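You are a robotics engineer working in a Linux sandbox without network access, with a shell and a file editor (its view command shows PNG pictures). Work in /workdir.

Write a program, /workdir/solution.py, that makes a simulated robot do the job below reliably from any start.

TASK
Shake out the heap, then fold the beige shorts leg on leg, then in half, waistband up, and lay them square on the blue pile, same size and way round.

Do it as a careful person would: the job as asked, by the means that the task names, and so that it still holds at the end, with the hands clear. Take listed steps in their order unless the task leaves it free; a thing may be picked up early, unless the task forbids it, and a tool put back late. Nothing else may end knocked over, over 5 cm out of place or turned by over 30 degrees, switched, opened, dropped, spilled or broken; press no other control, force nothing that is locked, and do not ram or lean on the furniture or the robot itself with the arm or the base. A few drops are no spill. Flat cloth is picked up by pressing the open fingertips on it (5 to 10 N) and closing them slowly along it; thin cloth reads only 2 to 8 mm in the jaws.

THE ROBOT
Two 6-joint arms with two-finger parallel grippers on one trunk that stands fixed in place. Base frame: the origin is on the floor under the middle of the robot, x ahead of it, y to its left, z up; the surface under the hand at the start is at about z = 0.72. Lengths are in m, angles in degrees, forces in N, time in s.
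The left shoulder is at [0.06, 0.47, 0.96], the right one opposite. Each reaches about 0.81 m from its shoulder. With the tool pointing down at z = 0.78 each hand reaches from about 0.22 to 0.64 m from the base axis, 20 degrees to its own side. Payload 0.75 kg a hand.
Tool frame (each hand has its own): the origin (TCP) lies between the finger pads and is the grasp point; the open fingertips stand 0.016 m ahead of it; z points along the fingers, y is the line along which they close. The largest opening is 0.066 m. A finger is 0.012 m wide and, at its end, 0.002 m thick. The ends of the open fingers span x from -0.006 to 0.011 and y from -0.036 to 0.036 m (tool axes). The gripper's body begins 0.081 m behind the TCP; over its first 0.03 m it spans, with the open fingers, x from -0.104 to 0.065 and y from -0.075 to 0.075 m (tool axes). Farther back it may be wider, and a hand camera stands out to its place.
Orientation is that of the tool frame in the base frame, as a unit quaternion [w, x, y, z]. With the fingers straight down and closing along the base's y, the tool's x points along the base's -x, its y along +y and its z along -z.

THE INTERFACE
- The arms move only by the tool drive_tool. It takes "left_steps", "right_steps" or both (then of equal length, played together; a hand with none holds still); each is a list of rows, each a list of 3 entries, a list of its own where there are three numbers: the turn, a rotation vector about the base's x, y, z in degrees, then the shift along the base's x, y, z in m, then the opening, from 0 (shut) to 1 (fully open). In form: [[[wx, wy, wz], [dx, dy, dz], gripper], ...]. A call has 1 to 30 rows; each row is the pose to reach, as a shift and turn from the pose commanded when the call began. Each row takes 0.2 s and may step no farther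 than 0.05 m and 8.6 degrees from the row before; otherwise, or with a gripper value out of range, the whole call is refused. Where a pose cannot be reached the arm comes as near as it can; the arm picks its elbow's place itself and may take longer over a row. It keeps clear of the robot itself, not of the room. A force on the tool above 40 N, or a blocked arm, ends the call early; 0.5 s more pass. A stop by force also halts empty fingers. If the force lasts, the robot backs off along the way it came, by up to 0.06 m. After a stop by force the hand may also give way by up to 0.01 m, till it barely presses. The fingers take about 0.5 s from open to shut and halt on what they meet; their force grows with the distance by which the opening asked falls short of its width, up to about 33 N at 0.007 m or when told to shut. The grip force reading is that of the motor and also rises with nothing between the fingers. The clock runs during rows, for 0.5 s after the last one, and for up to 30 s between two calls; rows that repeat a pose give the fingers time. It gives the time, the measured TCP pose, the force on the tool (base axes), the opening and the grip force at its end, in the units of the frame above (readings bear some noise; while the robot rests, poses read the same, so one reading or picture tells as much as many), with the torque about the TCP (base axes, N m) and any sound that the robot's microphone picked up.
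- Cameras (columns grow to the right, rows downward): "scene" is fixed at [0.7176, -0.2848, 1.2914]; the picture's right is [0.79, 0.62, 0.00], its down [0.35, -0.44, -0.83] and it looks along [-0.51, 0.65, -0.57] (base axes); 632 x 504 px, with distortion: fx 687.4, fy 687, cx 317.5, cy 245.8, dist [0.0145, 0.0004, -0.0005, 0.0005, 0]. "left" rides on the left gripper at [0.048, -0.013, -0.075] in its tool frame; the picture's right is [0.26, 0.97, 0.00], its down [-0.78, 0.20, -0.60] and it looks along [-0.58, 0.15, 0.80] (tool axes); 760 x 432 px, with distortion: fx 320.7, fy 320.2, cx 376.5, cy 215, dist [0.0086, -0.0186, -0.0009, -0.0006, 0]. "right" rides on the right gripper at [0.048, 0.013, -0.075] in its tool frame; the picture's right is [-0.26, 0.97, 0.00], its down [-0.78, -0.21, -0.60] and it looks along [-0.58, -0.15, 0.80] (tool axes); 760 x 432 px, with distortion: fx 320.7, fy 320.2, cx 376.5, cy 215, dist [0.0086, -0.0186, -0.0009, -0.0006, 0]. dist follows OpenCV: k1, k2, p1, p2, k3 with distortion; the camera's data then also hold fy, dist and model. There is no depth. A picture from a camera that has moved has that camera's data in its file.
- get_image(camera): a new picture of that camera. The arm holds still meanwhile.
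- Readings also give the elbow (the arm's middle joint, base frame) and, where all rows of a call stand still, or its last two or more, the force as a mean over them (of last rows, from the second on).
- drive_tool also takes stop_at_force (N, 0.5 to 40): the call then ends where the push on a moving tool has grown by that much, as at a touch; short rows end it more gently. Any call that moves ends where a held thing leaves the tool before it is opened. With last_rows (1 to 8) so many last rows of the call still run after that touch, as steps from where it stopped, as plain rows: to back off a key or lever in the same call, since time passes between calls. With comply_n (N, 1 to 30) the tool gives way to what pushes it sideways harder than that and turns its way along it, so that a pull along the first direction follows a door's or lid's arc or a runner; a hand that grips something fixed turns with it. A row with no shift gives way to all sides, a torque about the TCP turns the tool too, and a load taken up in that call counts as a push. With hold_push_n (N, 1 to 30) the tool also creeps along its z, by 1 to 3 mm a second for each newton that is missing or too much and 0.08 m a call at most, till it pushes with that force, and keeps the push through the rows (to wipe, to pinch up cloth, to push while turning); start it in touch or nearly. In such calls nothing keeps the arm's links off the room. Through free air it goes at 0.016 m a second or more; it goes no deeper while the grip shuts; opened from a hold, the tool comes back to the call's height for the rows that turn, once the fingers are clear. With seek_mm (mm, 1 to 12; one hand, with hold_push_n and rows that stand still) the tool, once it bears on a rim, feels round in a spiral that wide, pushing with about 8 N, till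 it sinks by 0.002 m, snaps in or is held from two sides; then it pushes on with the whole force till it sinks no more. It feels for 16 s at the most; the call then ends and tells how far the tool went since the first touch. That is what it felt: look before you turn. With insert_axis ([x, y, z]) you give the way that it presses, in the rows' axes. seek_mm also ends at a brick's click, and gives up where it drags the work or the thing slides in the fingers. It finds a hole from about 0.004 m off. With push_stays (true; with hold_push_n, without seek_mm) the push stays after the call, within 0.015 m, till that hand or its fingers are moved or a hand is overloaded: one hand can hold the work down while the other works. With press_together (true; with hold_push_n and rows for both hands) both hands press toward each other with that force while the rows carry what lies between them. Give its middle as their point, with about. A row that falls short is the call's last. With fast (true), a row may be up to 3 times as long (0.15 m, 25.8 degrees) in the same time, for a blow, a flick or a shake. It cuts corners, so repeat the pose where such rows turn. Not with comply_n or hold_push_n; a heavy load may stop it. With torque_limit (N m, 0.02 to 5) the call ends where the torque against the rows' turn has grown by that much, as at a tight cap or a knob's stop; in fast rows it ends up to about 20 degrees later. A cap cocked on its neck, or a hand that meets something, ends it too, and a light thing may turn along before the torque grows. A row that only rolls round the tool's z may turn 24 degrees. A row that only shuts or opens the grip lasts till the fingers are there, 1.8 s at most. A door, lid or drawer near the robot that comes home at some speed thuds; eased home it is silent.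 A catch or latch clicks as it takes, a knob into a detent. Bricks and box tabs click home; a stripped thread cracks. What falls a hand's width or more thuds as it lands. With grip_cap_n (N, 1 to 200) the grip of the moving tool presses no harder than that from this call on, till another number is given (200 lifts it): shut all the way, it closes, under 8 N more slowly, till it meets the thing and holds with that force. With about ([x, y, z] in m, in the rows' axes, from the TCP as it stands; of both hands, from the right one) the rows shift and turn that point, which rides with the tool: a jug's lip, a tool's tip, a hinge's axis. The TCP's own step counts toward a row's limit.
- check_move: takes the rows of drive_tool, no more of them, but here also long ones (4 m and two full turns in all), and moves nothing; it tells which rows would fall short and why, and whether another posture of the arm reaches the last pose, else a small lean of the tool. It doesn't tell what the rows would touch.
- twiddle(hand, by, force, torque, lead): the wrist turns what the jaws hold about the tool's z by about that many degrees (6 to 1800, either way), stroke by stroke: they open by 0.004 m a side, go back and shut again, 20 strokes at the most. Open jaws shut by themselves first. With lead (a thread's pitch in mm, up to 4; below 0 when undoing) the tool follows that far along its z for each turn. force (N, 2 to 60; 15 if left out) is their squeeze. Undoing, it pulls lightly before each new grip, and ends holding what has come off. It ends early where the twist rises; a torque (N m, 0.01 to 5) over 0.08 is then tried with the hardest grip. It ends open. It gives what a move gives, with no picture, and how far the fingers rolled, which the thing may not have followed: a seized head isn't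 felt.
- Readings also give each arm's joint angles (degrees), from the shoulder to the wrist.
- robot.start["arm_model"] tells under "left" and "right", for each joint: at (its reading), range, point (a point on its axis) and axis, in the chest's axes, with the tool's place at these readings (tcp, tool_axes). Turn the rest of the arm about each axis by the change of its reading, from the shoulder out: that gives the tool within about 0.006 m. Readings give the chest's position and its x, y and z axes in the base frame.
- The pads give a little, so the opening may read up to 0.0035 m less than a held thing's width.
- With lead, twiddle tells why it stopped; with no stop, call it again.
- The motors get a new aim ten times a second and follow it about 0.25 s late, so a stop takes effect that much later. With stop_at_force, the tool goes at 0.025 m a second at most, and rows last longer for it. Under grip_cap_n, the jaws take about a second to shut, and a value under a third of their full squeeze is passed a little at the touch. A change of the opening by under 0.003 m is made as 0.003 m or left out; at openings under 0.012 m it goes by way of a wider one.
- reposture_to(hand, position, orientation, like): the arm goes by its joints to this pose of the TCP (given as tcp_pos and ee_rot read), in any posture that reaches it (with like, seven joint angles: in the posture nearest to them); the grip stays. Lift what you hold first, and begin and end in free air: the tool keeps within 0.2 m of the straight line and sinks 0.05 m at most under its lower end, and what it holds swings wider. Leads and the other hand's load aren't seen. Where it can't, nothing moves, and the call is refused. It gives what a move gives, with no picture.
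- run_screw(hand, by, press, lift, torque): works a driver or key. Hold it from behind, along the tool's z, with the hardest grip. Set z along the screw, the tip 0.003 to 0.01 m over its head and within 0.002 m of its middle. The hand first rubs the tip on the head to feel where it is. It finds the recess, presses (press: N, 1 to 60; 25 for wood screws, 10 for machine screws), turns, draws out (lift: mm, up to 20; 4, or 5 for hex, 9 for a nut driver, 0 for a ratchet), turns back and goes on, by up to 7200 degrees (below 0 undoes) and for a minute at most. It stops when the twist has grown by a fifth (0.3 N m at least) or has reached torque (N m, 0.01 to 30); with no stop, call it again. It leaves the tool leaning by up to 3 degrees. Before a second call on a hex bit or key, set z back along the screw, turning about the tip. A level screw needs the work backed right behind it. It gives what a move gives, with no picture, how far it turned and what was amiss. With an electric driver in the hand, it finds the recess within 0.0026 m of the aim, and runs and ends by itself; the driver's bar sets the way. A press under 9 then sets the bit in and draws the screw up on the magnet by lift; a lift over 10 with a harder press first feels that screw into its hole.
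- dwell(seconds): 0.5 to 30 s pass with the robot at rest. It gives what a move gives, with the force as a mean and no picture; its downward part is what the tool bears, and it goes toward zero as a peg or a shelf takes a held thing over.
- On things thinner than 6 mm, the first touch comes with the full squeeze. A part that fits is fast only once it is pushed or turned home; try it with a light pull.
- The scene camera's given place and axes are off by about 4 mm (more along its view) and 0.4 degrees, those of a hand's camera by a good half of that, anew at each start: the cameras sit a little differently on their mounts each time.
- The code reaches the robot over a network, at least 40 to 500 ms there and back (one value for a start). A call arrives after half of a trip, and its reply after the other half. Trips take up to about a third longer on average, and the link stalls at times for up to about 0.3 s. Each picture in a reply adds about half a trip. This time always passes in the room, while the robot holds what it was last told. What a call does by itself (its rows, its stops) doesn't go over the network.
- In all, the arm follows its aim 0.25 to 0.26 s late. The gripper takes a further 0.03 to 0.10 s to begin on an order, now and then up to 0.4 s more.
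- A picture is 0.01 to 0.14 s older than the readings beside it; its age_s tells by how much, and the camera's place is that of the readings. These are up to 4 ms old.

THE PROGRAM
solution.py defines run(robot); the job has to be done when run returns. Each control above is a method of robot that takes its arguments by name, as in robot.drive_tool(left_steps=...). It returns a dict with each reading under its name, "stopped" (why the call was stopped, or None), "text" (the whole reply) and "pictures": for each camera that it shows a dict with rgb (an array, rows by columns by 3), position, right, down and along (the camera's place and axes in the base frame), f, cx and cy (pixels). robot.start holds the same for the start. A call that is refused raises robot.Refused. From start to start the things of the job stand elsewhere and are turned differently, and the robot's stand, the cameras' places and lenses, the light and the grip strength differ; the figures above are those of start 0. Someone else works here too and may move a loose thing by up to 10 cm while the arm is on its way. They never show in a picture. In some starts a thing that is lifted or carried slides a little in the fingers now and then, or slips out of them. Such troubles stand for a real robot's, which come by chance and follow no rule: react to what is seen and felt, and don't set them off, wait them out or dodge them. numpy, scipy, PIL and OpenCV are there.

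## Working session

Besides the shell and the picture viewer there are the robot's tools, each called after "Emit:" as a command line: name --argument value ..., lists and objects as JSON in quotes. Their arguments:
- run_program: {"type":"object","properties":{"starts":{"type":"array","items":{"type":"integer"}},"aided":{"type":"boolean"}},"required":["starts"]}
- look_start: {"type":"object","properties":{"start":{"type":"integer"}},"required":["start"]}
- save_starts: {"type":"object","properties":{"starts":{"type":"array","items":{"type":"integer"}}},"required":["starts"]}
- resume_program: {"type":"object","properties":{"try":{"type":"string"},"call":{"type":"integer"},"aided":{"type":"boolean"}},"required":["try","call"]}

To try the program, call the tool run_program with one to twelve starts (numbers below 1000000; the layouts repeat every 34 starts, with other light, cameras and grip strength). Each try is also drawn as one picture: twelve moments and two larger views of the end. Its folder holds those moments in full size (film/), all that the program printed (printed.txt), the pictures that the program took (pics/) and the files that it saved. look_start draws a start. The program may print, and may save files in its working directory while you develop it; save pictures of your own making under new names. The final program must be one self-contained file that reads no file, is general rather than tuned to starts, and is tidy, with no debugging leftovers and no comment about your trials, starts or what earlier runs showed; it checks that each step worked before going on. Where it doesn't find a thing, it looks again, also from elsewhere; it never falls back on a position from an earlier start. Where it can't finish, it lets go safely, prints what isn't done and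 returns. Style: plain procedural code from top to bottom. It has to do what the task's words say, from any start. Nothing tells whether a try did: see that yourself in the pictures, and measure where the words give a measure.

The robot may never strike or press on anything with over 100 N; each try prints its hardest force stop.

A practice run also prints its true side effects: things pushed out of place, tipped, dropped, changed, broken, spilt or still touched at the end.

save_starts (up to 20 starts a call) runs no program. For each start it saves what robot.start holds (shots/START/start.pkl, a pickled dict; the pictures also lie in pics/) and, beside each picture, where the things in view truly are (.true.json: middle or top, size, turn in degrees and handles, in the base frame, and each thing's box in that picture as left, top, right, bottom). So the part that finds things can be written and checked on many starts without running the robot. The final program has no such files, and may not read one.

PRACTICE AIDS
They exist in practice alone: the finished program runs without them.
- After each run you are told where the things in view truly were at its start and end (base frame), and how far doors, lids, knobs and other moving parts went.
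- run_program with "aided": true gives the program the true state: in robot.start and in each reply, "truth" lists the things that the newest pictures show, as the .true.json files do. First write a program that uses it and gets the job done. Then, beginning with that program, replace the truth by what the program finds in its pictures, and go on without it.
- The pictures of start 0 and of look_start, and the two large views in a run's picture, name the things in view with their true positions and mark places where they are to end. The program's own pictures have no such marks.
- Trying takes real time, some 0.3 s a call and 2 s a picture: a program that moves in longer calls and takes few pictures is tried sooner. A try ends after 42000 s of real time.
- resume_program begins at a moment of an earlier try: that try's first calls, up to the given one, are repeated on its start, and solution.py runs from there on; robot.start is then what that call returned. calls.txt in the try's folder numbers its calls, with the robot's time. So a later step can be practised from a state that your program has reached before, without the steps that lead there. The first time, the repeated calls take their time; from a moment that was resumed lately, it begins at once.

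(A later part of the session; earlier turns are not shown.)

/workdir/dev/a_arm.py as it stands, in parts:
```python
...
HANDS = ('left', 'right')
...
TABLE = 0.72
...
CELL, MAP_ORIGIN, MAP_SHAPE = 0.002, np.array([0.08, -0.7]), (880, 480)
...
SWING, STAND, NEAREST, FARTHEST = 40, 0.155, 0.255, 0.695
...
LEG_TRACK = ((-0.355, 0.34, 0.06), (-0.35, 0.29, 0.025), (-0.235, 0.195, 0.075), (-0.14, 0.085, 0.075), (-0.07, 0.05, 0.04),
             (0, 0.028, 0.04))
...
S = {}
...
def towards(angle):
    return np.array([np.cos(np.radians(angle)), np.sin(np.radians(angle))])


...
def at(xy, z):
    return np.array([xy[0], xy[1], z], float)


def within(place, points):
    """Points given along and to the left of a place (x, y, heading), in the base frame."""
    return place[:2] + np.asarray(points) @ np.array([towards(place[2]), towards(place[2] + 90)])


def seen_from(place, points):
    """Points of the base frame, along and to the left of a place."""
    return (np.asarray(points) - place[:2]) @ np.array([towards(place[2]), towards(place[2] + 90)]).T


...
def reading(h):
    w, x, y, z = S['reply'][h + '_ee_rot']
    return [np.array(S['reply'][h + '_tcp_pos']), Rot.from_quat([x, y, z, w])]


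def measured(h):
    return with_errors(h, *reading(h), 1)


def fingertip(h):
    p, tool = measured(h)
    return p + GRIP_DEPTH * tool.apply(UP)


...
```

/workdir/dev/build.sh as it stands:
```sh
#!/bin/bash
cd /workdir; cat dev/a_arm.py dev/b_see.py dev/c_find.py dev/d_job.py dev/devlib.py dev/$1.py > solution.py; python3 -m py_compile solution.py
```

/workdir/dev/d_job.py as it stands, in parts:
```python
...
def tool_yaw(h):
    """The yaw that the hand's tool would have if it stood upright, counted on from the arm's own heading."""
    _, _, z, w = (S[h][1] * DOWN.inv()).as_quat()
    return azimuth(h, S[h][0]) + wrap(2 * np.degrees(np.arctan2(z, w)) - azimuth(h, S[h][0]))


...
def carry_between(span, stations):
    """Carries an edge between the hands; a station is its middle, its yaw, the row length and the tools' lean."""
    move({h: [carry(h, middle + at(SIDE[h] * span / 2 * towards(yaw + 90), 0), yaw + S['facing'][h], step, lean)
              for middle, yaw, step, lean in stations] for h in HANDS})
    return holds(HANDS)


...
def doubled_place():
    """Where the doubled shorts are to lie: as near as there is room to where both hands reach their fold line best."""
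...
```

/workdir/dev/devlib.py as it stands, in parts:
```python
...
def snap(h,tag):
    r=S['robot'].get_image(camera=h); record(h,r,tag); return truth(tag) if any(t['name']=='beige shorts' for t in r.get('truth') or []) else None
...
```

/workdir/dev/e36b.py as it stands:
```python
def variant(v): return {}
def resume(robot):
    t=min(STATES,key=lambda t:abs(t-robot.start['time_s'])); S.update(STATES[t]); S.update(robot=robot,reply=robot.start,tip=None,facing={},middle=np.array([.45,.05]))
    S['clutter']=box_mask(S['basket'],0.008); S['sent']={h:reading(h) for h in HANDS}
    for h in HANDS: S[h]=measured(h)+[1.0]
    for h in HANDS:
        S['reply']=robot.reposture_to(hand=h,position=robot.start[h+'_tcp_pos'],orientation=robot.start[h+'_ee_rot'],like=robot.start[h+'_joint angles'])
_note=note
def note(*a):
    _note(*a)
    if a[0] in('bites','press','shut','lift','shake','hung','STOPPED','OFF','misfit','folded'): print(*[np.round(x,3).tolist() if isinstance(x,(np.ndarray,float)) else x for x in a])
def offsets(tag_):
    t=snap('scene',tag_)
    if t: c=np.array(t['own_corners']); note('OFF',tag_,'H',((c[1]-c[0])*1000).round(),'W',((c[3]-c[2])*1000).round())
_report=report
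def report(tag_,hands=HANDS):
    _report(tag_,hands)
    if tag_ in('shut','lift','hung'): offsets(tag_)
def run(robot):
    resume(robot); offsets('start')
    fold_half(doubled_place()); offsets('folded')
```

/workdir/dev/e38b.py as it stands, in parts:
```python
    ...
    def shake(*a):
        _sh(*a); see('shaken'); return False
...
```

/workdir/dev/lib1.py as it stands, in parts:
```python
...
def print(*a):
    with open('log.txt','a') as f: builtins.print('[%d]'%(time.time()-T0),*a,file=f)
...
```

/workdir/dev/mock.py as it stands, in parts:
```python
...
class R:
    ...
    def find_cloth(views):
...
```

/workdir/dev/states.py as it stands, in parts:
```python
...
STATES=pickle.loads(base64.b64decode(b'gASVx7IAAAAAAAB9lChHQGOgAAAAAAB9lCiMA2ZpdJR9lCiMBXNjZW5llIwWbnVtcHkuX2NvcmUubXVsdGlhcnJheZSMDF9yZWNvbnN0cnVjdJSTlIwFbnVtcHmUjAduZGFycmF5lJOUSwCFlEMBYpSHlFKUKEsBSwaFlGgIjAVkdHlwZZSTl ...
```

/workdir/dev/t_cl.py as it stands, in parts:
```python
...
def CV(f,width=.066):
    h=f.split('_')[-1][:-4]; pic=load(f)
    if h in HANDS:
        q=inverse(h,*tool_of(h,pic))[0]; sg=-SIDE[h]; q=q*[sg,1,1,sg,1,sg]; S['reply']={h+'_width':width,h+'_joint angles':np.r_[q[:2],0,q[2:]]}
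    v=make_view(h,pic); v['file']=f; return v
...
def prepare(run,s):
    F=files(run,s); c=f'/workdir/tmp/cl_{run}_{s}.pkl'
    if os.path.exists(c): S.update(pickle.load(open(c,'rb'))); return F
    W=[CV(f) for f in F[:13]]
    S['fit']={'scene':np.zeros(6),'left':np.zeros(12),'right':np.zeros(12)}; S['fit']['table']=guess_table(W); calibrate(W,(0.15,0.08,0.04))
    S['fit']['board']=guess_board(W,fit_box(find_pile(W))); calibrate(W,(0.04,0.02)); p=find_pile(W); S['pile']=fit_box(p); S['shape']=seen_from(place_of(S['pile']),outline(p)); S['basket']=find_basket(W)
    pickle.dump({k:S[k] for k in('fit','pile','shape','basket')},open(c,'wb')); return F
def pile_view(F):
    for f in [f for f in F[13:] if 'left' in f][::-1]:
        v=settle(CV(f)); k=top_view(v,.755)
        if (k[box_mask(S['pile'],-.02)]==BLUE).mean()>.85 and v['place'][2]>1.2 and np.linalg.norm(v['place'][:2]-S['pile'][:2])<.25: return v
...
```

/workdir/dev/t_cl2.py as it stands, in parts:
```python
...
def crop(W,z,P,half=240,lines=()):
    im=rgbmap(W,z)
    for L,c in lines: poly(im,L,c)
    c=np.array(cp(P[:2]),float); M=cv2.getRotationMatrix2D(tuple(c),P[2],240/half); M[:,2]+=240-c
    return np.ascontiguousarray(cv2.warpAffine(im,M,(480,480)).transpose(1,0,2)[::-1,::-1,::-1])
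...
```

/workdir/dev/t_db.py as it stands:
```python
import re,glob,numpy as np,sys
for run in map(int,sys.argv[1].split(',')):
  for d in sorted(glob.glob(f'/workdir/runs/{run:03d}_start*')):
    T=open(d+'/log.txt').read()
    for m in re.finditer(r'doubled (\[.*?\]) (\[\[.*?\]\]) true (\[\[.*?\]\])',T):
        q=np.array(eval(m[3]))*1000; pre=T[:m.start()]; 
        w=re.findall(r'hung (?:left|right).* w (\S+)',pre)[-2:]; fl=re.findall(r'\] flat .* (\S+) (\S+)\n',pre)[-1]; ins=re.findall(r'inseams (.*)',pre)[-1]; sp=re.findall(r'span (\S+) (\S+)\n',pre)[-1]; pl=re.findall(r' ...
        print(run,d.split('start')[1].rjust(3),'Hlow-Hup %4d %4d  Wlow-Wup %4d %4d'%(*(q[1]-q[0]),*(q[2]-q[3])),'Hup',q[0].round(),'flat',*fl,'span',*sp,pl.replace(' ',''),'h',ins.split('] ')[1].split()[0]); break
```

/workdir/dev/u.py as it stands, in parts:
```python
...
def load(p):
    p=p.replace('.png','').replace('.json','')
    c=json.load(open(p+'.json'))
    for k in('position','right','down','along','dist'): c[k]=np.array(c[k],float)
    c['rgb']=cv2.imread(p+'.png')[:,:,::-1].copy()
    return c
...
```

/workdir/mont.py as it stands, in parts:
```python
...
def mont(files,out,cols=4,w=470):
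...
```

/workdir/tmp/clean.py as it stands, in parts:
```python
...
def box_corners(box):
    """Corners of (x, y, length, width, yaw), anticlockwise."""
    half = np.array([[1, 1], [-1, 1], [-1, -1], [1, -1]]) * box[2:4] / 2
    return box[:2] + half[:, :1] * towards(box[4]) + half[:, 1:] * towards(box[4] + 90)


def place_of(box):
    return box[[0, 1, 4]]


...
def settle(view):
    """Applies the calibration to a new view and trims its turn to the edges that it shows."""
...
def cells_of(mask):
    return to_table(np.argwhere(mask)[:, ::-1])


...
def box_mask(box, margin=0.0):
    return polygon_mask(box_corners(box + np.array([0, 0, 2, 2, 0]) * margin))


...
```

View /workdir/runs/035_start410/film.png

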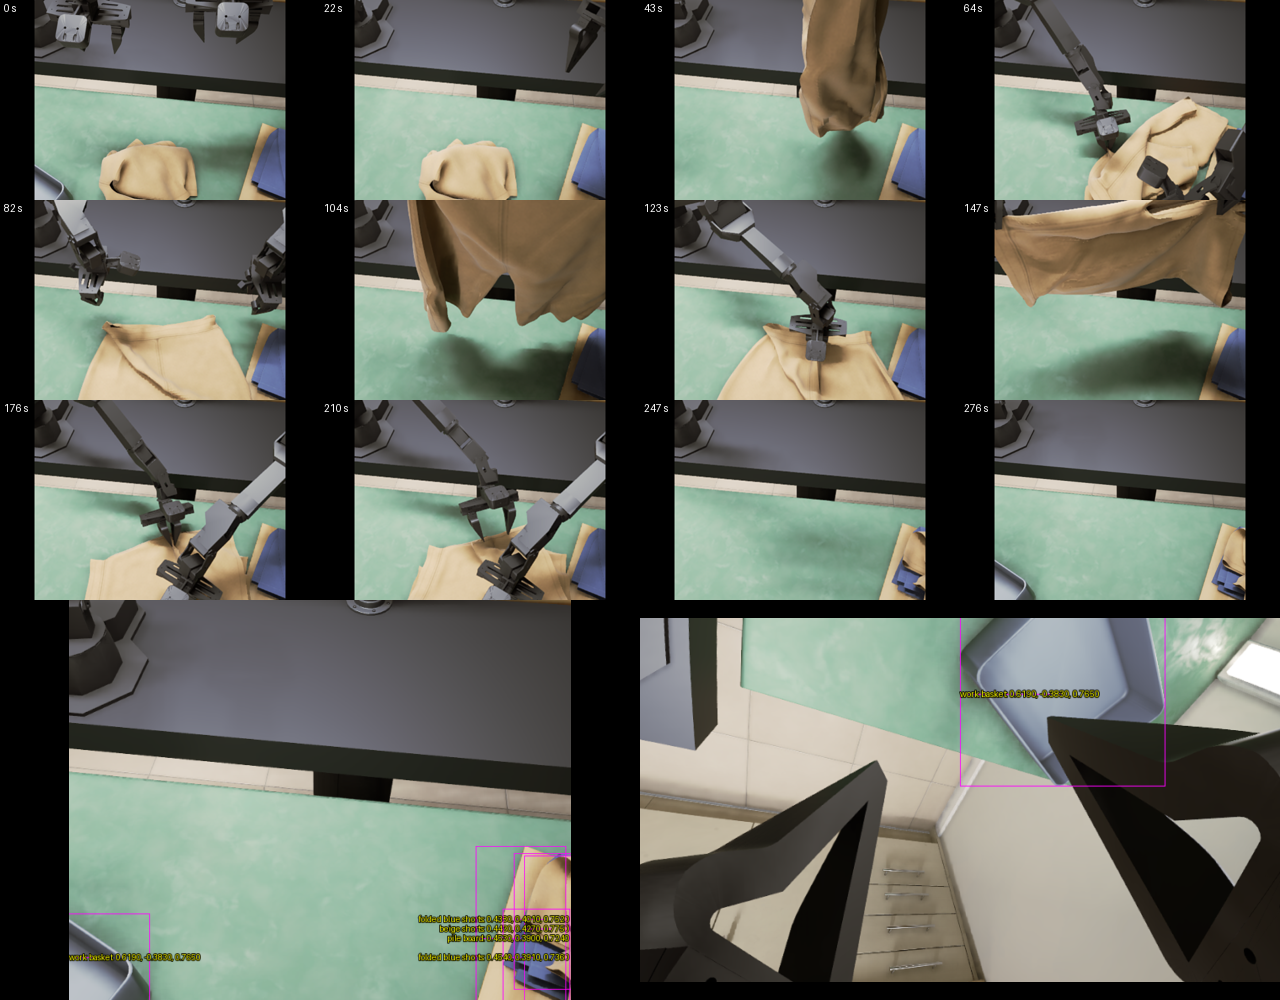

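```bash
cd /workdir/dev; for f in a_arm b_see c_find d_job; do cp $f.py ${f}_035.py; done
cat > mkstate2.py <<'EOF'
"""mkstate2.py RUN start:call,... : stores the state for resuming at these calls"""
from t_cl import *
import base64
f='/workdir/tmp/states.pkl'; ST=pickle.load(open(f,'rb')) if os.path.exists(f) else {}
run=int(sys.argv[1])
for item in sys.argv[2].split(','):
    s,call=map(int,item.split(':')); F=prepare(run,s)
    c=[l.split() for l in open(f'/workdir/runs/{run:03d}_start{s}/calls.txt') if l.split()[0]==str(call)][0]
    st={k:S[k] for k in('fit','pile','shape','basket')}; st['basket']=S['basket'].copy(); t=S['fit']['table']
    st['basket'][[0,1,4]]=np.r_[within(place_of(t),((t-S['basket'])[2:4]/2-0.012)*[1,-1]),t[4]]
    st['near']=np.sort(box_corners(t)[:,0])[:2].mean(); st['id']=s; ST[float(c[1])]=st; print(s,c,st['near'],box_corners(S['fit']['board']).round(3).tolist())
pickle.dump(ST,open(f,'wb'))
open('states.py','w').write('import base64\nSTATES=pickle.loads(base64.b64decode(%r))\n'%base64.b64encode(pickle.dumps(ST)))
EOF
python3 mkstate2.py 35 410:87,418:94
cat > e40b.py <<'EOF'
def corners(tag_):
    t=snap('scene',tag_)
    if t:
        c=np.array(t['own_corners']); q=np.c_[seen_from(D['lane'],c[:,:2]),c[:,2]-TABLE]*1000
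        print('OFF',tag_,*[n+str(x.round().astype(int).tolist()).replace(' ','') for n,x in zip(('H0','H1','W2','W3'),q)],'dH',(q[1]-q[0]).round()[:2],'dW',(q[2]-q[3]).round()[:2])
def report(tag_,hands=HANDS): _report(tag_,hands)
def stations(track,lane,span):
    scale = min(1, (within(lane, (0, span / 2))[0] - STAND) / max(-track[0][0] * towards(lane[2])[0], CELL))
    return [(at(within(lane, (scale * s, 0)), TABLE + z), lane[2], step, 0) for s, z, step in track]
def held_state(robot):
    t=min(STATES,key=lambda t:abs(t-robot.start['time_s'])); S.update(STATES[t]); S.update(robot=robot,reply=robot.start,tip=None,facing={},middle=np.array([.45,.05]))
    S['clutter']=box_mask(S['basket'],0.008)
    for h in HANDS:
        S['reply']=robot.reposture_to(hand=h,position=robot.start[h+'_tcp_pos'],orientation=robot.start[h+'_ee_rot'],like=robot.start[h+'_joint angles'])
    S['reply']=robot.start; S['sent']={h:reading(h) for h in HANDS}
    for h in HANDS: S[h]=measured(h)+[0.0]
    tips=[fingertip(h)[:2] for h in HANDS]; yaw=doubled_place()[2]-90
    S['facing']={h:tool_yaw(h)-yaw for h in HANDS}
    D['lane']=lane=np.r_[np.mean(tips,0)+0.2*towards(yaw),yaw]; span=np.linalg.norm(tips[0]-tips[1])
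    print('lane',lane.round(3),'span',round(span,3),'place',doubled_place(),'scale',(within(lane, (0, span / 2))[0] - STAND) / (0.355 * towards(lane[2])[0]))
    return lane,span
def rehang(lane,span,shakes=2):
    carry_between(span,[(at(within(lane,(-0.08,0)),0.97),lane[2],0.05,0),(at(within(lane,(-0.2,0)),1.17),lane[2],0.07,0)]); shake(HANDS,shakes,2)
def run(robot):
    lane,span=held_state(robot); corners('hung')
    if VAR.get('staged'):
        for i,st in enumerate(stations(LEG_TRACK,lane,span)): carry_between(span,[st]); corners('st%d'%i)
        rehang(lane,span); corners('hung')
    for k in range(VAR.get('n',1)):
        carry_between(span,stations(LEG_TRACK,lane,span)); corners('laid'); rehang(lane,span); corners('hung')
EOF
cat > var.sh <<'EOF'
#!/bin/bash
cd /workdir/dev; (cat states.py e36b.py; echo "VAR=dict($2)"; cat $1b.py) > $1.py; ./build.sh $1
EOF
./var.sh e40 "staged=1,n=2"
```

```text
410 ['87', '147.4', 's', 'drive_tool'] 0.17771217435741854 [[0.647, 0.502], [0.353, 0.603], [0.243, 0.28], [0.536, 0.179]]
418 ['94', '194.2', 's', 'drive_tool'] 0.17871559970927775 [[0.572, 0.645], [0.259, 0.642], [0.262, 0.299], [0.575, 0.302]]
```

Emit:
resume_program --try "035_start410" --call 87 --aided true

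```text
start 410: the program ran to its end; ended at 178 s after 28 calls; force stops 0; side effects: shorts is still touched; picture: runs/044_start410/film.png
truly, at the start (base frame, m): beige shorts middle [0.461, -0.061, 0.753], its own corners (two of the hem, then the upper outer ends) [[0.507, -0.071, 0.721], [0.498, 0.059, 0.721], [0.393, 0.057, 0.726], [0.368, -0.091, 0.722]], the middle of its top edge [0.441, 0.015, 0.721], 18% lying open
truly, at the end (base frame, m): beige shorts middle [0.347, -0.025, 1.083], its own corners (two of the hem, then the upper outer ends) [[0.299, 0.18, 0.948], [0.364, 0.182, 0.997], [0.409, -0.228, 1.006], [0.382, -0.242, 1.015]], the middle of its top edge [0.409, -0.247, 1.165], 17% lying open
lane [5.43e-01 6.00e-03 1.30e+01] span 0.378 place [5.80e-01 6.00e-02 1.03e+02] scale 0.99823844220618
OFF hung H0[-191,214,224] H1[-109,214,281] W2[-163,-191,277] W3[-200,-201,287] dH [82. -0.] dW [37. 10.]
OFF st0 H0[-351,225,124] H1[-275,219,167] W2[-323,-189,171] W3[-358,-200,183] dH [77. -5.] dW [35. 10.]
OFF st1 H0[-365,239,117] H1[-263,217,124] W2[-317,-190,126] W3[-354,-199,137] dH [103. -23.] dW [37.  9.]
OFF st2 H0[-395,168,118] H1[-130,241,58] W2[-167,-184,38] W3[-216,-191,38] dH [265.  73.] dW [50.  7.]
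OFF st3 H0[-277,267,4] H1[-177,242,2] W2[-214,-187,4] W3[-252,-193,16] dH [100. -25.] dW [37.  7.]
OFF st4 H0[-252,273,4] H1[-153,256,2] W2[-195,-193,6] W3[-215,-198,27] dH [ 99. -17.] dW [20.  5.]
OFF st5 H0[-189,264,4] H1[-100,253,2] W2[-136,-200,8] W3[-146,-207,27] dH [ 89. -11.] dW [10.  7.]
shake left [0.304, 0.145, 1.175] err [-1, -1, -7] r [-0.6, -0.7, 0.4] Fz -14.4 w 6.4 g 15.0
shake right [0.388, -0.217, 1.174] err [-2, 6, -8] r [-1.2, 0.3, -0.4] Fz -14.7 w 5.5 g 11.2
OFF hung H0[-185,224,230] H1[-117,194,281] W2[-178,-190,281] W3[-207,-197,288] dH [ 68. -30.] dW [29.  7.]
OFF laid H0[-195,265,4] H1[-97,250,1] W2[-141,-197,8] W3[-150,-206,28] dH [ 98. -14.] dW [9. 9.]
shake left [0.304, 0.146, 1.173] err [-1, 0, -9] r [-0.7, -0.7, 0.3] Fz -13.2 w 6.4 g 15.2
shake right [0.39, -0.219, 1.179] err [0, 5, -3] r [-1.0, 0.2, -0.4] Fz -15.4 w 5.6 g 10.9
OFF hung H0[-190,229,229] H1[-126,205,277] W2[-176,-193,286] W3[-204,-200,294] dH [ 64. -24.] dW [28.  8.]
OFF laid H0[-204,264,4] H1[-106,256,1] W2[-143,-197,9] W3[-149,-206,28] dH [98. -8.] dW [6. 9.]
shake left [0.306, 0.143, 1.175] err [1, -3, -7] r [-0.7, -0.7, 0.4] Fz -14.2 w 6.4 g 15.0
shake right [0.388, -0.226, 1.18] err [-2, -3, -2] r [-1.0, 0.2, -0.8] Fz -14.5 w 5.6 g 11.4
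OFF hung H0[-196,222,228] H1[-133,209,277] W2[-182,-198,286] W3[-212,-206,295] dH [ 63. -12.] dW [29.  8.]
```

```bash
cd /workdir/dev; python3 t_db.py 33 | cut -c1-150; cd ../runs/044_start410/pics; ls *.png | tr '\n' ' '; python3 -c "
import cv2,glob,numpy as np
F=sorted(glob.glob('*scene.png'))[1:10]
I=[cv2.resize(cv2.imread(f),(474,378)) for f in F]
cv2.imwrite('/workdir/tmp/a.png',np.vstack([np.hstack(I[i:i+3]) for i in (0,3,6)]))"
```

```text
33 340 Hlow-Hup   38   33  Wlow-Wup   -2    1 Hup [172. 193.] flat 0.366 0.959 span 0.403 0.388 [0.57,0.12,103.0] h 0.132
33 342 Hlow-Hup   -7   -1  Wlow-Wup  -19   -8 Hup [214. 262.] flat 0.385 0.965 span 0.409 0.39 [0.58,0.06,103.0] h 0.132
33 345 Hlow-Hup -168  -15  Wlow-Wup  -56   -6 Hup [244. 190.] flat 0.376 0.968 span 0.413 0.398 [0.59,0.05,106.0] h 0.132
33 346 Hlow-Hup   -4   13  Wlow-Wup   -7  -26 Hup [208. 260.] flat 0.379 0.922 span 0.412 0.389 [0.56,0.1,100.0] h 0.132
33 349 Hlow-Hup   13   -7  Wlow-Wup    3   -5 Hup [220. 254.] flat 0.374 0.962 span 0.4 0.38 [0.58,0.08,103.0] h 0.132
33 354 Hlow-Hup   40   89  Wlow-Wup  -10    0 Hup [178. 161.] flat 0.376 0.908 span 0.403 0.387 [0.57,0.11,100.0] h 0.132
33 357 Hlow-Hup   17   27  Wlow-Wup   -8   -5 Hup [208. 219.] flat 0.384 0.974 span 0.4 0.383 [0.57,0.06,106.0] h 0.132
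33 361 Hlow-Hup  -11    7  Wlow-Wup  -14  -32 Hup [208. 267.] flat 0.379 0.98 span 0.402 0.386 [0.56,0.1,97.0] h 0.132
33 364 Hlow-Hup   -1   51  Wlow-Wup   18   -4 Hup [211. 235.] flat 0.37 0.978 span 0.407 0.386 [0.59,0.1,100.0] h 0.132
33 369 Hlow-Hup   -1  -25  Wlow-Wup  -10  -30 Hup [211. 290.] flat 0.37 0.935 span 0.404 0.394 [0.57,0.1,100.0] h 0.132
112_scene.png 114_scene.png 116_scene.png 118_scene.png 120_scene.png 122_scene.png 124_scene.png 127_scene.png 129_scene.png 132_scene.png 134_scene.png 137_scene.png 
```

View /workdir/tmp/a.png

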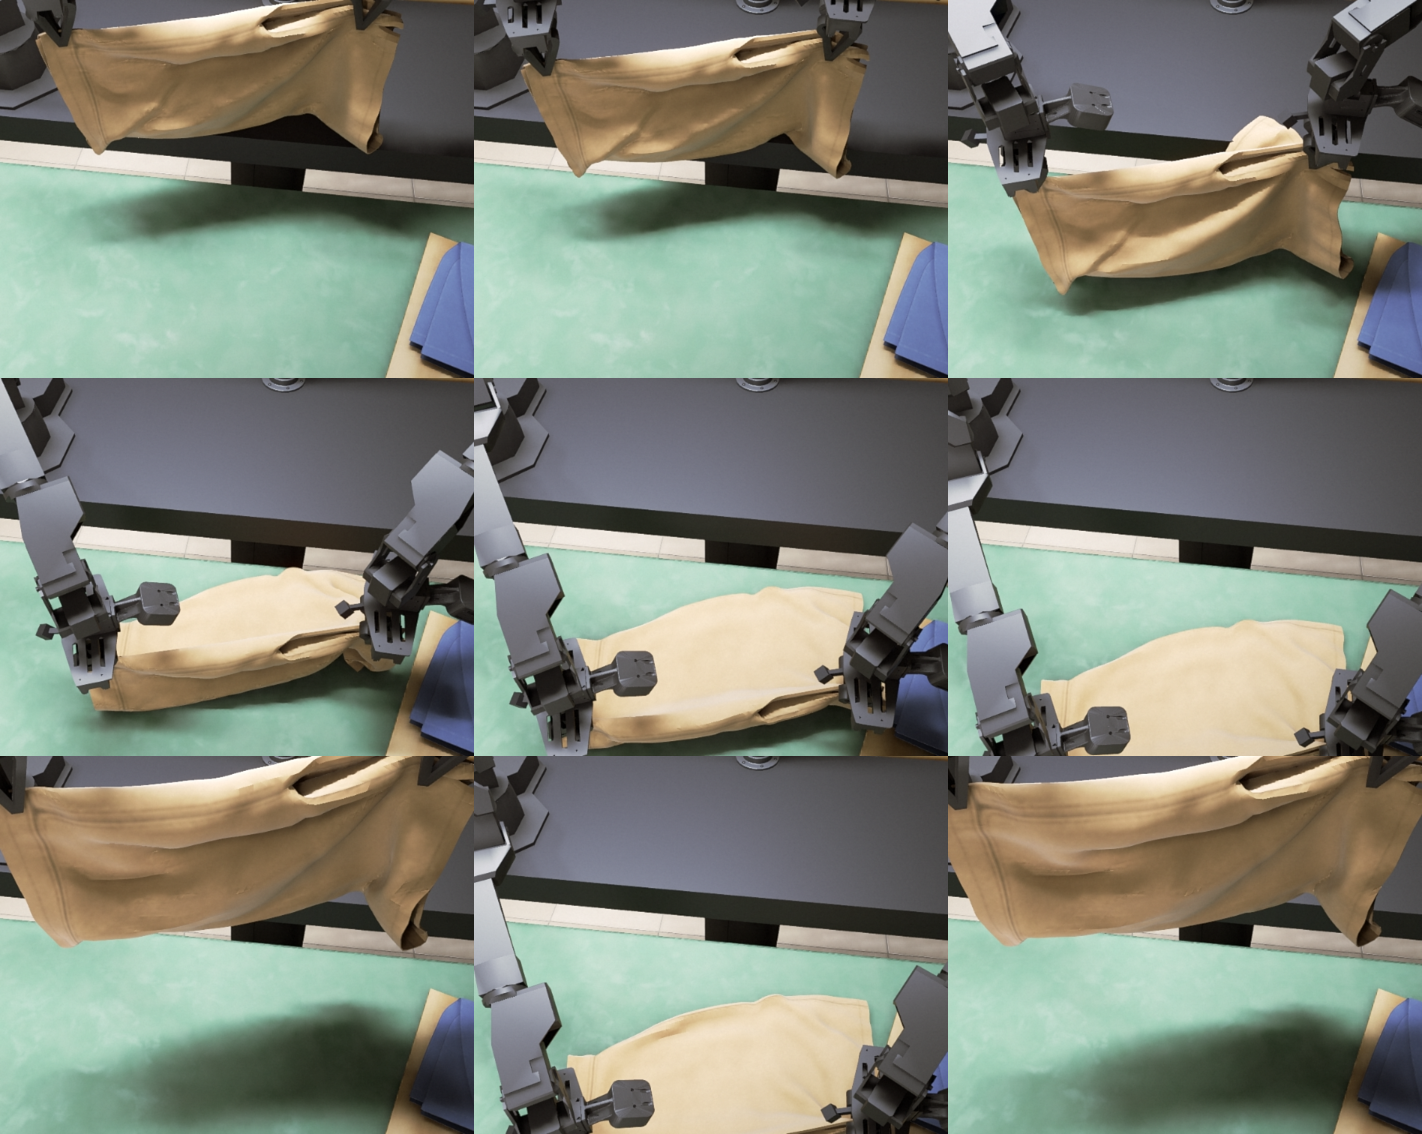

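```bash
cd /workdir/dev; cat t_base.py | head -40; cat t_cl2.py; sed -n 1,140p b_see.py | grep -n "^def " ; grep -n "^def " b_see.py c_find.py | cut -c1-110 | tail -42
```

```text
import sys,time;sys.path.insert(0,'/workdir/dev')
from u import *
import os
for f in ('a_arm','b_see','c_find'):
    if os.path.exists(f'/workdir/dev/{f}.py'): exec(compile(open(f'/workdir/dev/{f}.py').read(),f'/workdir/dev/{f}.py','exec'))
def note(*a): pass
np.set_printoptions(precision=2,suppress=True,linewidth=220,legacy='1.25')
def V(e):
    S['reply']=e['reply']; v=make_view(e['h'],load(e['file'])); v['tag']=e['tag']; v['truth']=e['truth']; return v
def setup(run,s,fresh=False):
    L=runlog(run,s); f=f'/workdir/tmp/fit_{run}_{s}.pkl'
    if os.path.exists(f) and not fresh: S['fit']=pickle.load(open(f,'rb')); return L
    W=[V(e) for e in L if e['tag'] in('start','survey')]; t=time.time()
    S['fit']={'table':guess_table(W),'scene':np.zeros(6),'left':np.zeros(12),'right':np.zeros(12)}; t0=S['fit']['table'].copy()
    calibrate(W,(0.15,0.08,0.04)); S['fit']['board']=b0=guess_board(W,fit_box(find_pile(W))); calibrate(W,(0.04,0.02))
    b=[e for e in L if e['tag']=='survey'][-1]['truth'].get('pile board'); B=S['fit']['board']
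    if b: print(s,'%.1fs'%(time.time()-t),'table',S['fit']['table'].round(3),'init',((t0-S['fit']['table'])[:4]*1000).round(),'board0',((b0[:2]-b['centre'][:2])*1000).round(),'err',((B[:2]-b['centre'][:2])*1000).round(),(B[2:4]*1000).round(),round((B[4]-b['yaw']+45)%90-45,1))
    pickle.dump(S['fit'],open(f,'wb')); return L
def pic(im,x0,x1,y0,y1,k=2):
    a,b=np.round(to_cell([[x0,y0],[x1,y1]])).astype(int); a=np.maximum(a,0)
    return np.ascontiguousarray(im[a[1]*k:b[1]*k,a[0]*k:b[0]*k].transpose(1,0,2)[::-1,::-1,::-1])
def rgbmap(W,z,k=2):
    rows,cols=np.mgrid[0:MAP_SHAPE[0]*k,0:MAP_SHAPE[1]*k]/k; P=np.dstack([to_table(np.dstack([cols,rows])),np.full(rows.shape,z)]).astype(np.float32); out=np.zeros(P.shape,np.uint8)
    for v in W[::-1]:
        uv=project(v,P).astype(np.float32); m=cv2.remap(v['kind'],uv,None,0,borderValue=HIDDEN); m=(m!=HIDDEN)&((m!=0)|(out.sum(2)==0)); out[m]=cv2.remap(v['rgb'],uv,None,1)[m]
    return out
def cp(p,k=2): return tuple(np.round(to_cell(p)*k).astype(int).tolist())
def poly(im,P,col,k=2,closed=True): cv2.polylines(im,[np.int32(np.round(to_cell(P)*k))],closed,col,1)
"""t_cl2.py RUN starts w : doubled, folded, tow pictures, end"""
from t_cl import *
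def crop(W,z,P,half=240,lines=()):
    im=rgbmap(W,z)
    for L,c in lines: poly(im,L,c)
    c=np.array(cp(P[:2]),float); M=cv2.getRotationMatrix2D(tuple(c),P[2],240/half); M[:,2]+=240-c
    return np.ascontiguousarray(cv2.warpAffine(im,M,(480,480)).transpose(1,0,2)[::-1,::-1,::-1])
def stages(run,s):
    F=prepare(run,s); pv=pile_view(F); i=F.index(pv['file']); pile=find_pile([pv]); S['pile']=fit_box(pile); S['shape']=seen_from(place_of(S['pile']),outline(pile))
    L=[k for k,f in enumerate(F) if 'left' in f]; e=L[-2]; j=e-1
    while 'right' in F[j-1] and not('left' in F[j-2] and int(os.path.basename(F[j-1])[:3])==int(os.path.basename(F[j-2])[:3])+1): j-=1
    return F[i+1:i+3],F[j],F[j+1:e],[F[k] for k in L[-2:]]
if __name__=='__main__':
  run=int(sys.argv[1]); ims=[]
  for s in map(int,sys.argv[2].split(',')):
    D_,fo,T,E=stages(run,s); P=place_of(S['pile']); sh=(within(P,S['shape']),(255,0,0))
    W=[settle(CV(f)) for f in D_]; m=find_cloth(W)[0]; ims.append(lab(crop(W,.728,np.r_[cells_of(m).mean(0),13],290),str(s)))
    W=[settle(CV(fo))]; m=find_cloth(W)[0]; ims.append(crop(W,.732,np.r_[cells_of(m).mean(0),-25]))
    for k in (1,3,len(T)-2): W=[settle(CV(T[k]))]; ims.append(lab(crop(W,.76,np.r_[within(P,(0,-.16+.035*k)),P[2]],290,[sh]),'%d/%d'%(k+1,len(T))))
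    ims.append(crop([settle(CV(f)) for f in E],.772,P,240,[sh]))
  mont(ims,'/workdir/tmp/a.png',6,int(sys.argv[3]))
4:def finger_mask(h, shape):
13:def disc(radius):
17:def colour_kinds(rgb):
35:def make_view(h, picture):
51:def camera_rays(view, pixels):
56:def project(view, points):
67:def green_rim(view):
86:def box_corners(box):
92:def place_of(box):
96:def landmarks(place, table, board):
108:def match_edges(view, place, axes, edges, tolerance):
118:def edge_misses(view, place, axes, edges, match):
123:def true_camera(view, errors):
135:def calibrate(views, tolerances):
b_see.py:67:def green_rim(view):
b_see.py:86:def box_corners(box):
b_see.py:92:def place_of(box):
b_see.py:96:def landmarks(place, table, board):
b_see.py:108:def match_edges(view, place, axes, edges, tolerance):
b_see.py:118:def edge_misses(view, place, axes, edges, match):
b_see.py:123:def true_camera(view, errors):
b_see.py:135:def calibrate(views, tolerances):
b_see.py:168:def settle(view):
b_see.py:185:def to_cell(xy):
b_see.py:189:def to_table(cell):
b_see.py:193:def cells_of(mask):
b_see.py:197:def polygon_mask(corners):
b_see.py:201:def box_mask(box, margin=0.0):
b_see.py:205:def morph(mask, operation, radius):
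b_see.py:209:def depth_in(mask):
b_see.py:215:def sample(mask, points):
b_see.py:220:def top_view(view, z, layer='kind'):
b_see.py:228:def blobs(mask):
b_see.py:235:def outline(mask):
b_see.py:240:def fit_box(mask):
b_see.py:247:def guess_table(views):
b_see.py:261:def find_pile(views):
b_see.py:271:def guess_board(views, pile):
c_find.py:2:def find_cloth(views):
c_find.py:17:def find_corners(cloth, bare, size=7):
c_find.py:42:def find_tip(cloth, point, outward):
c_find.py:53:def roundness(corner):
c_find.py:58:def edge_point(cloth, point, outward, lane=0.012):
c_find.py:65:def edge_line(cloth, a, b):
c_find.py:73:def waist_ends(cloth, left, right):
c_find.py:84:def find_inseam(view, hem, down):
c_find.py:96:def fold_corner(cloth, planned):
c_find.py:108:def misfit(cloth, shape, ignored=False):
c_find.py:114:def doubled_misfit(cloth, place):
c_find.py:121:def cloth_shift(view, cloth, point):
c_find.py:136:def cast(view, line, height, level):
c_find.py:142:def cloth_evidence(views, level):
c_find.py:152:def basket_evidence(views):
c_find.py:162:def find_basket(views):
c_find.py:169:def best_fit(seen, shape, guess, pivot, stiffness, span=35):
c_find.py:183:def find_shape(views, guess, pivot, stiffness, lifted=False):
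```

```bash
cd /workdir/dev; cat > t_cl4.py <<'EOF'
"""t_cl4.py RUN starts cols w : the last flat view of clean runs"""
from t_cl2 import *
def flat_files(run,s):
    F=prepare(run,s); i=F.index(pile_view(F)['file']); num=lambda f:int(os.path.basename(f)[:3])
    k=max(k for k in range(13,i-1) if 'left' in F[k] and 'right' in F[k+1] and num(F[k+1])==num(F[k])+1)
    return F[k:k+2],F[k+2:i]
if __name__=='__main__':
  run=int(sys.argv[1]); ims=[]
  for s in map(int,sys.argv[2].split(',')):
    fl,rest=flat_files(run,s); W=[settle(CV(f)) for f in fl]; m=find_cloth(W)[0]; ims.append(lab(crop(W,.726,np.r_[cells_of(m).mean(0),5],320),str(s))); print(s,[os.path.basename(f)[:-4] for f in fl+rest])
  mont(ims,'/workdir/tmp/a.png',int(sys.argv[3]),int(sys.argv[4]))
EOF
python3 t_cl4.py 35 410,418,412,420,414,415,411,416,417,419,421,413 4 440
```

```text
410 ['083_left', '084_right', '087_right', '095_left', '099_left']
418 ['087_left', '088_right', '091_right', '099_left', '112_left']
412 ['099_left', '100_right', '103_right', '111_left']
420 ['102_left', '103_right', '106_right', '114_left']
414 ['100_left', '101_right', '103_right', '111_left']
415 ['130_left', '131_right', '134_right', '142_left']
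411 ['102_left', '103_right', '106_right', '114_left']
416 ['080_left', '081_right', '083_right', '092_left']
417 ['087_left', '088_right', '090_right', '099_left', '102_left', '105_left']
419 ['084_left', '085_right', '088_right', '096_left']
421 ['084_left', '085_right', '088_right', '096_left']
413 ['086_left', '087_right', '089_right', '098_left']
```

View /workdir/tmp/a.png

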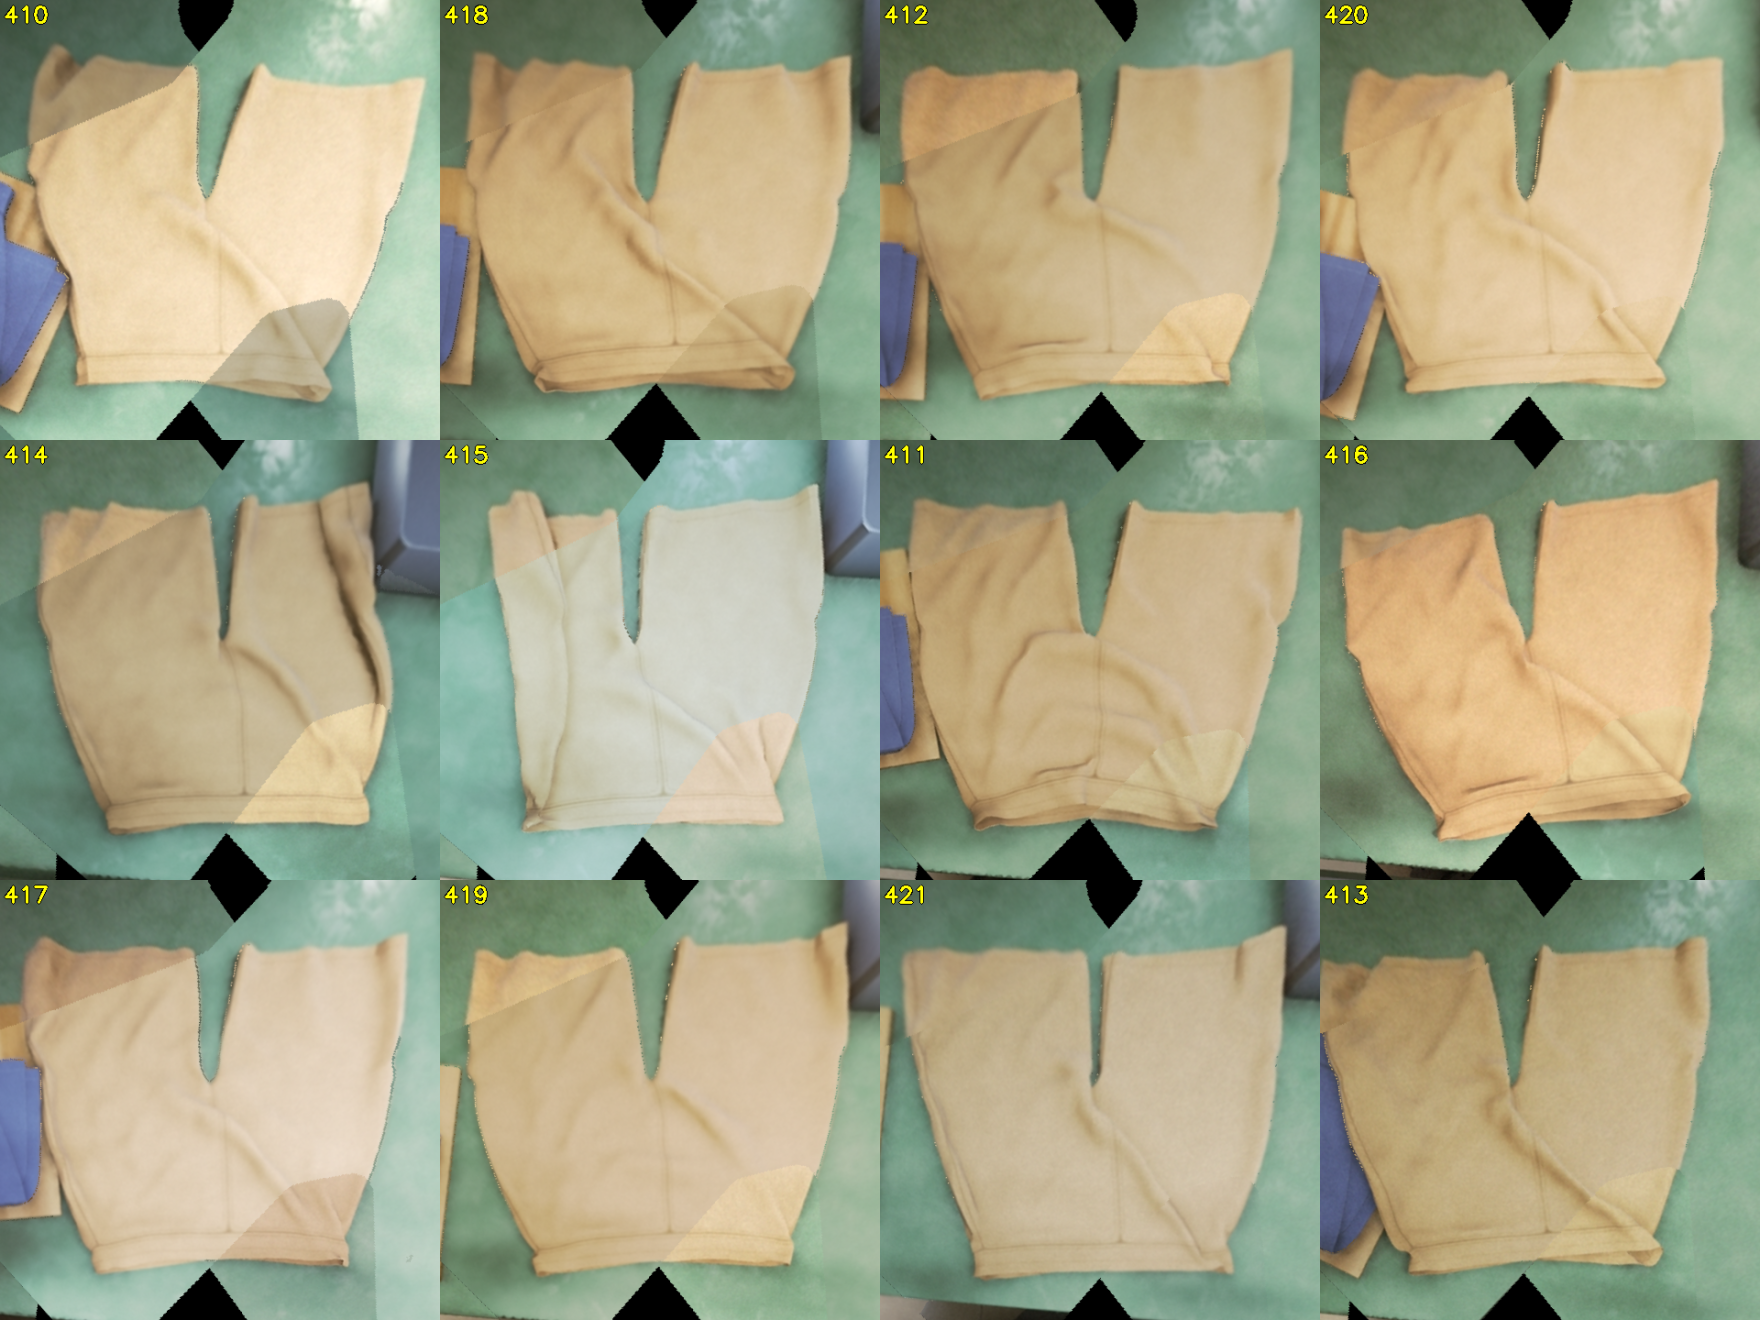

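```bash
cd /workdir/runs; python3 -c "
import cv2,glob,numpy as np
a=cv2.imread('044_start410/pics/112_scene.png')[:284,:632]; b=cv2.imread('044_start410/pics/132_scene.png')[:284]
I=[cv2.resize(x,(760,342)) for x in (a,b)]
G=[cv2.imread(f) for f in ('035_start410/pics/095_left.png','035_start410/pics/099_left.png','035_start418/pics/099_left.png','035_start418/pics/112_left.png')]
cv2.imwrite('/workdir/tmp/a.png',np.vstack([np.hstack(I),np.hstack(G[:2]),np.hstack(G[2:])]))"; ls 035_start411/film | tr '\n' ' '
```

```text
00_0s.png 01_21s.png 02_38s.png 03_64s.png 04_85s.png 05_104s.png 06_124s.png 07_151s.png 08_181s.png 09_227s.png 10_270s.png 11_310s.png 
```

View /workdir/tmp/a.png

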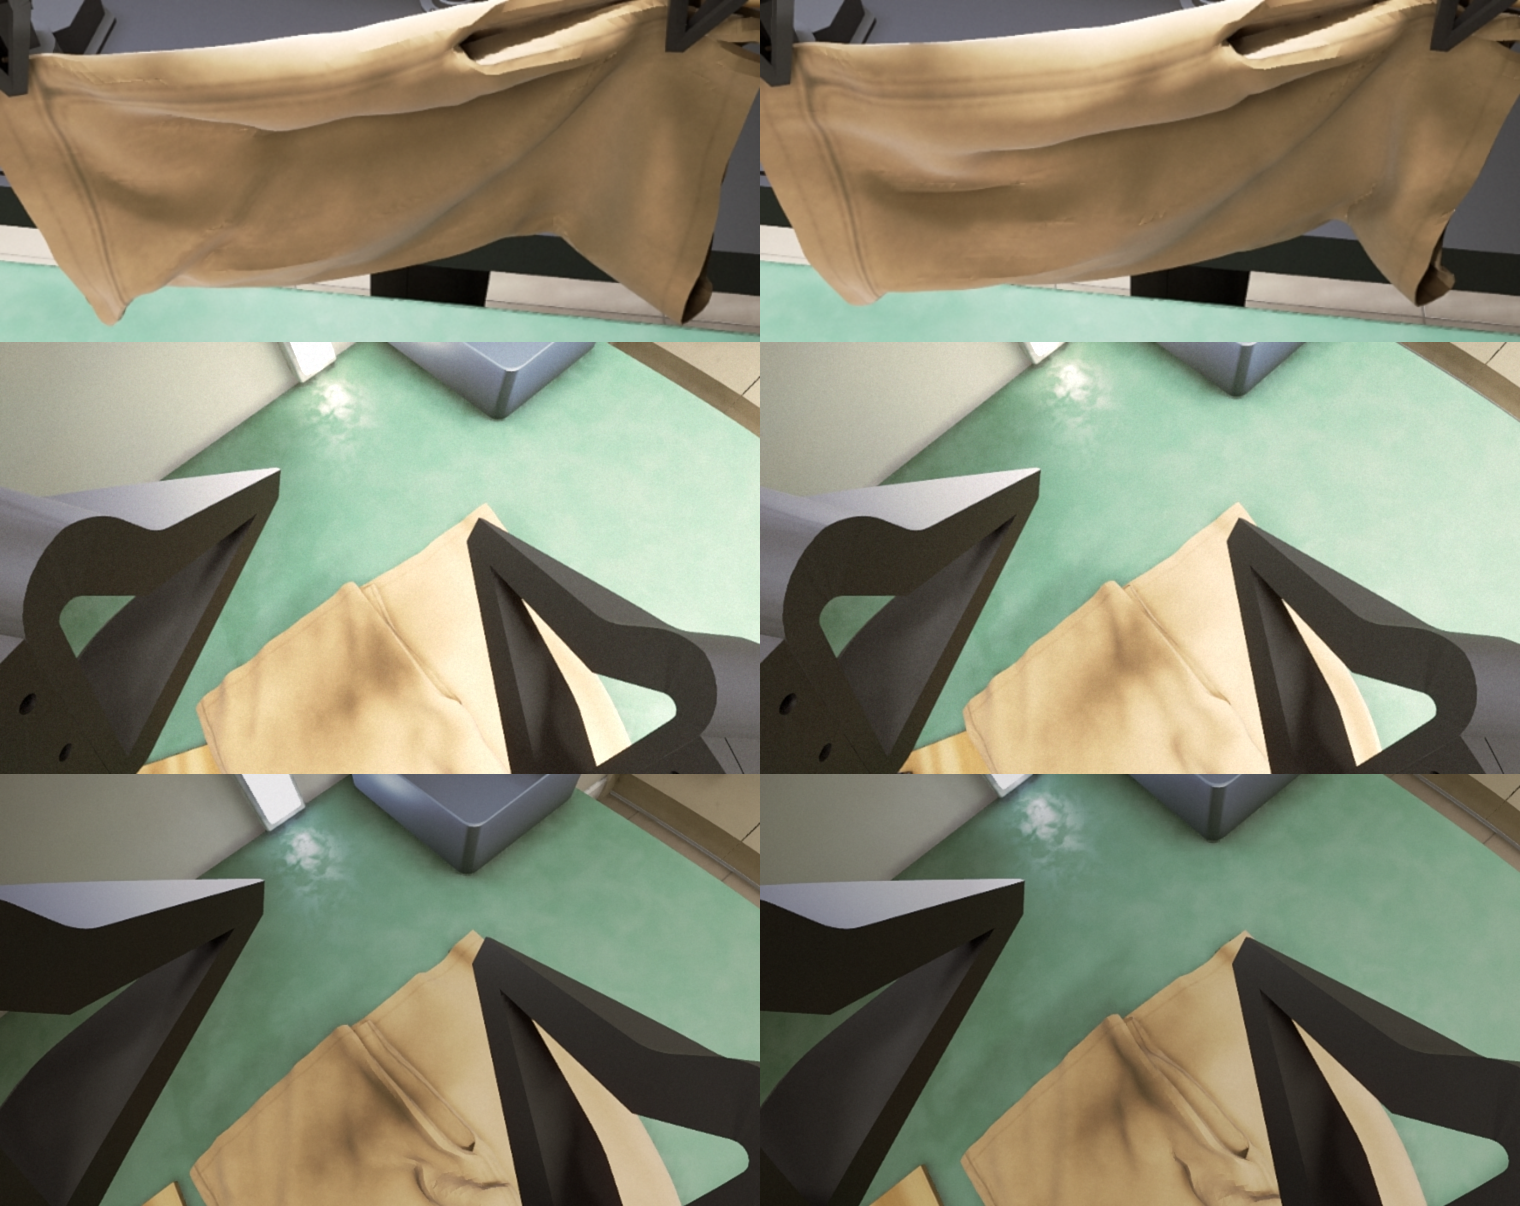

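```bash
cd /workdir/dev; python3 - <<'EOF'
s=open('e40b.py').read()
i=s.index('def run(robot):')
s=s[:i]+'''TRACKS={'old':LEG_TRACK,
 'low':((-0.355,0.34,0.06),(-0.355,0.15,0.035),(-0.15,0.125,0.04),(-0.07,0.055,0.04),(0,0.028,0.04)),
 'low2':((-0.355,0.34,0.06),(-0.35,0.27,0.03),(-0.33,0.17,0.04),(-0.28,0.125,0.04),(-0.15,0.105,0.045),(-0.07,0.05,0.04),(0,0.028,0.04)),
 'low3':((-0.355,0.34,0.06),(-0.355,0.1,0.035),(-0.2,0.13,0.04),(-0.07,0.055,0.04),(0,0.028,0.04)),
 'swing':((-0.15,0.42,0.06),(-0.355,0.33,0.11),(-0.355,0.2,0.13),(-0.28,0.11,0.12),(-0.14,0.075,0.07),(-0.07,0.05,0.04),(0,0.028,0.04)),
}
def run(robot):
    lane,span=held_state(robot); corners('hung')
    for k,name in enumerate(VAR['tracks']):
        if k: rehang(lane,span); corners('hung')
        carry_between(span,stations(TRACKS[name],lane,span)); corners('laid '+name)
'''
s=s.replace("def report(tag_,hands=HANDS): _report(tag_,hands)","def report(tag_,hands=HANDS): pass")
open('e40b.py','w').write(s)
EOF
./var.sh e40 "tracks=['low','low2','swing','low3','old','low']"
```

```text
(no output)
```

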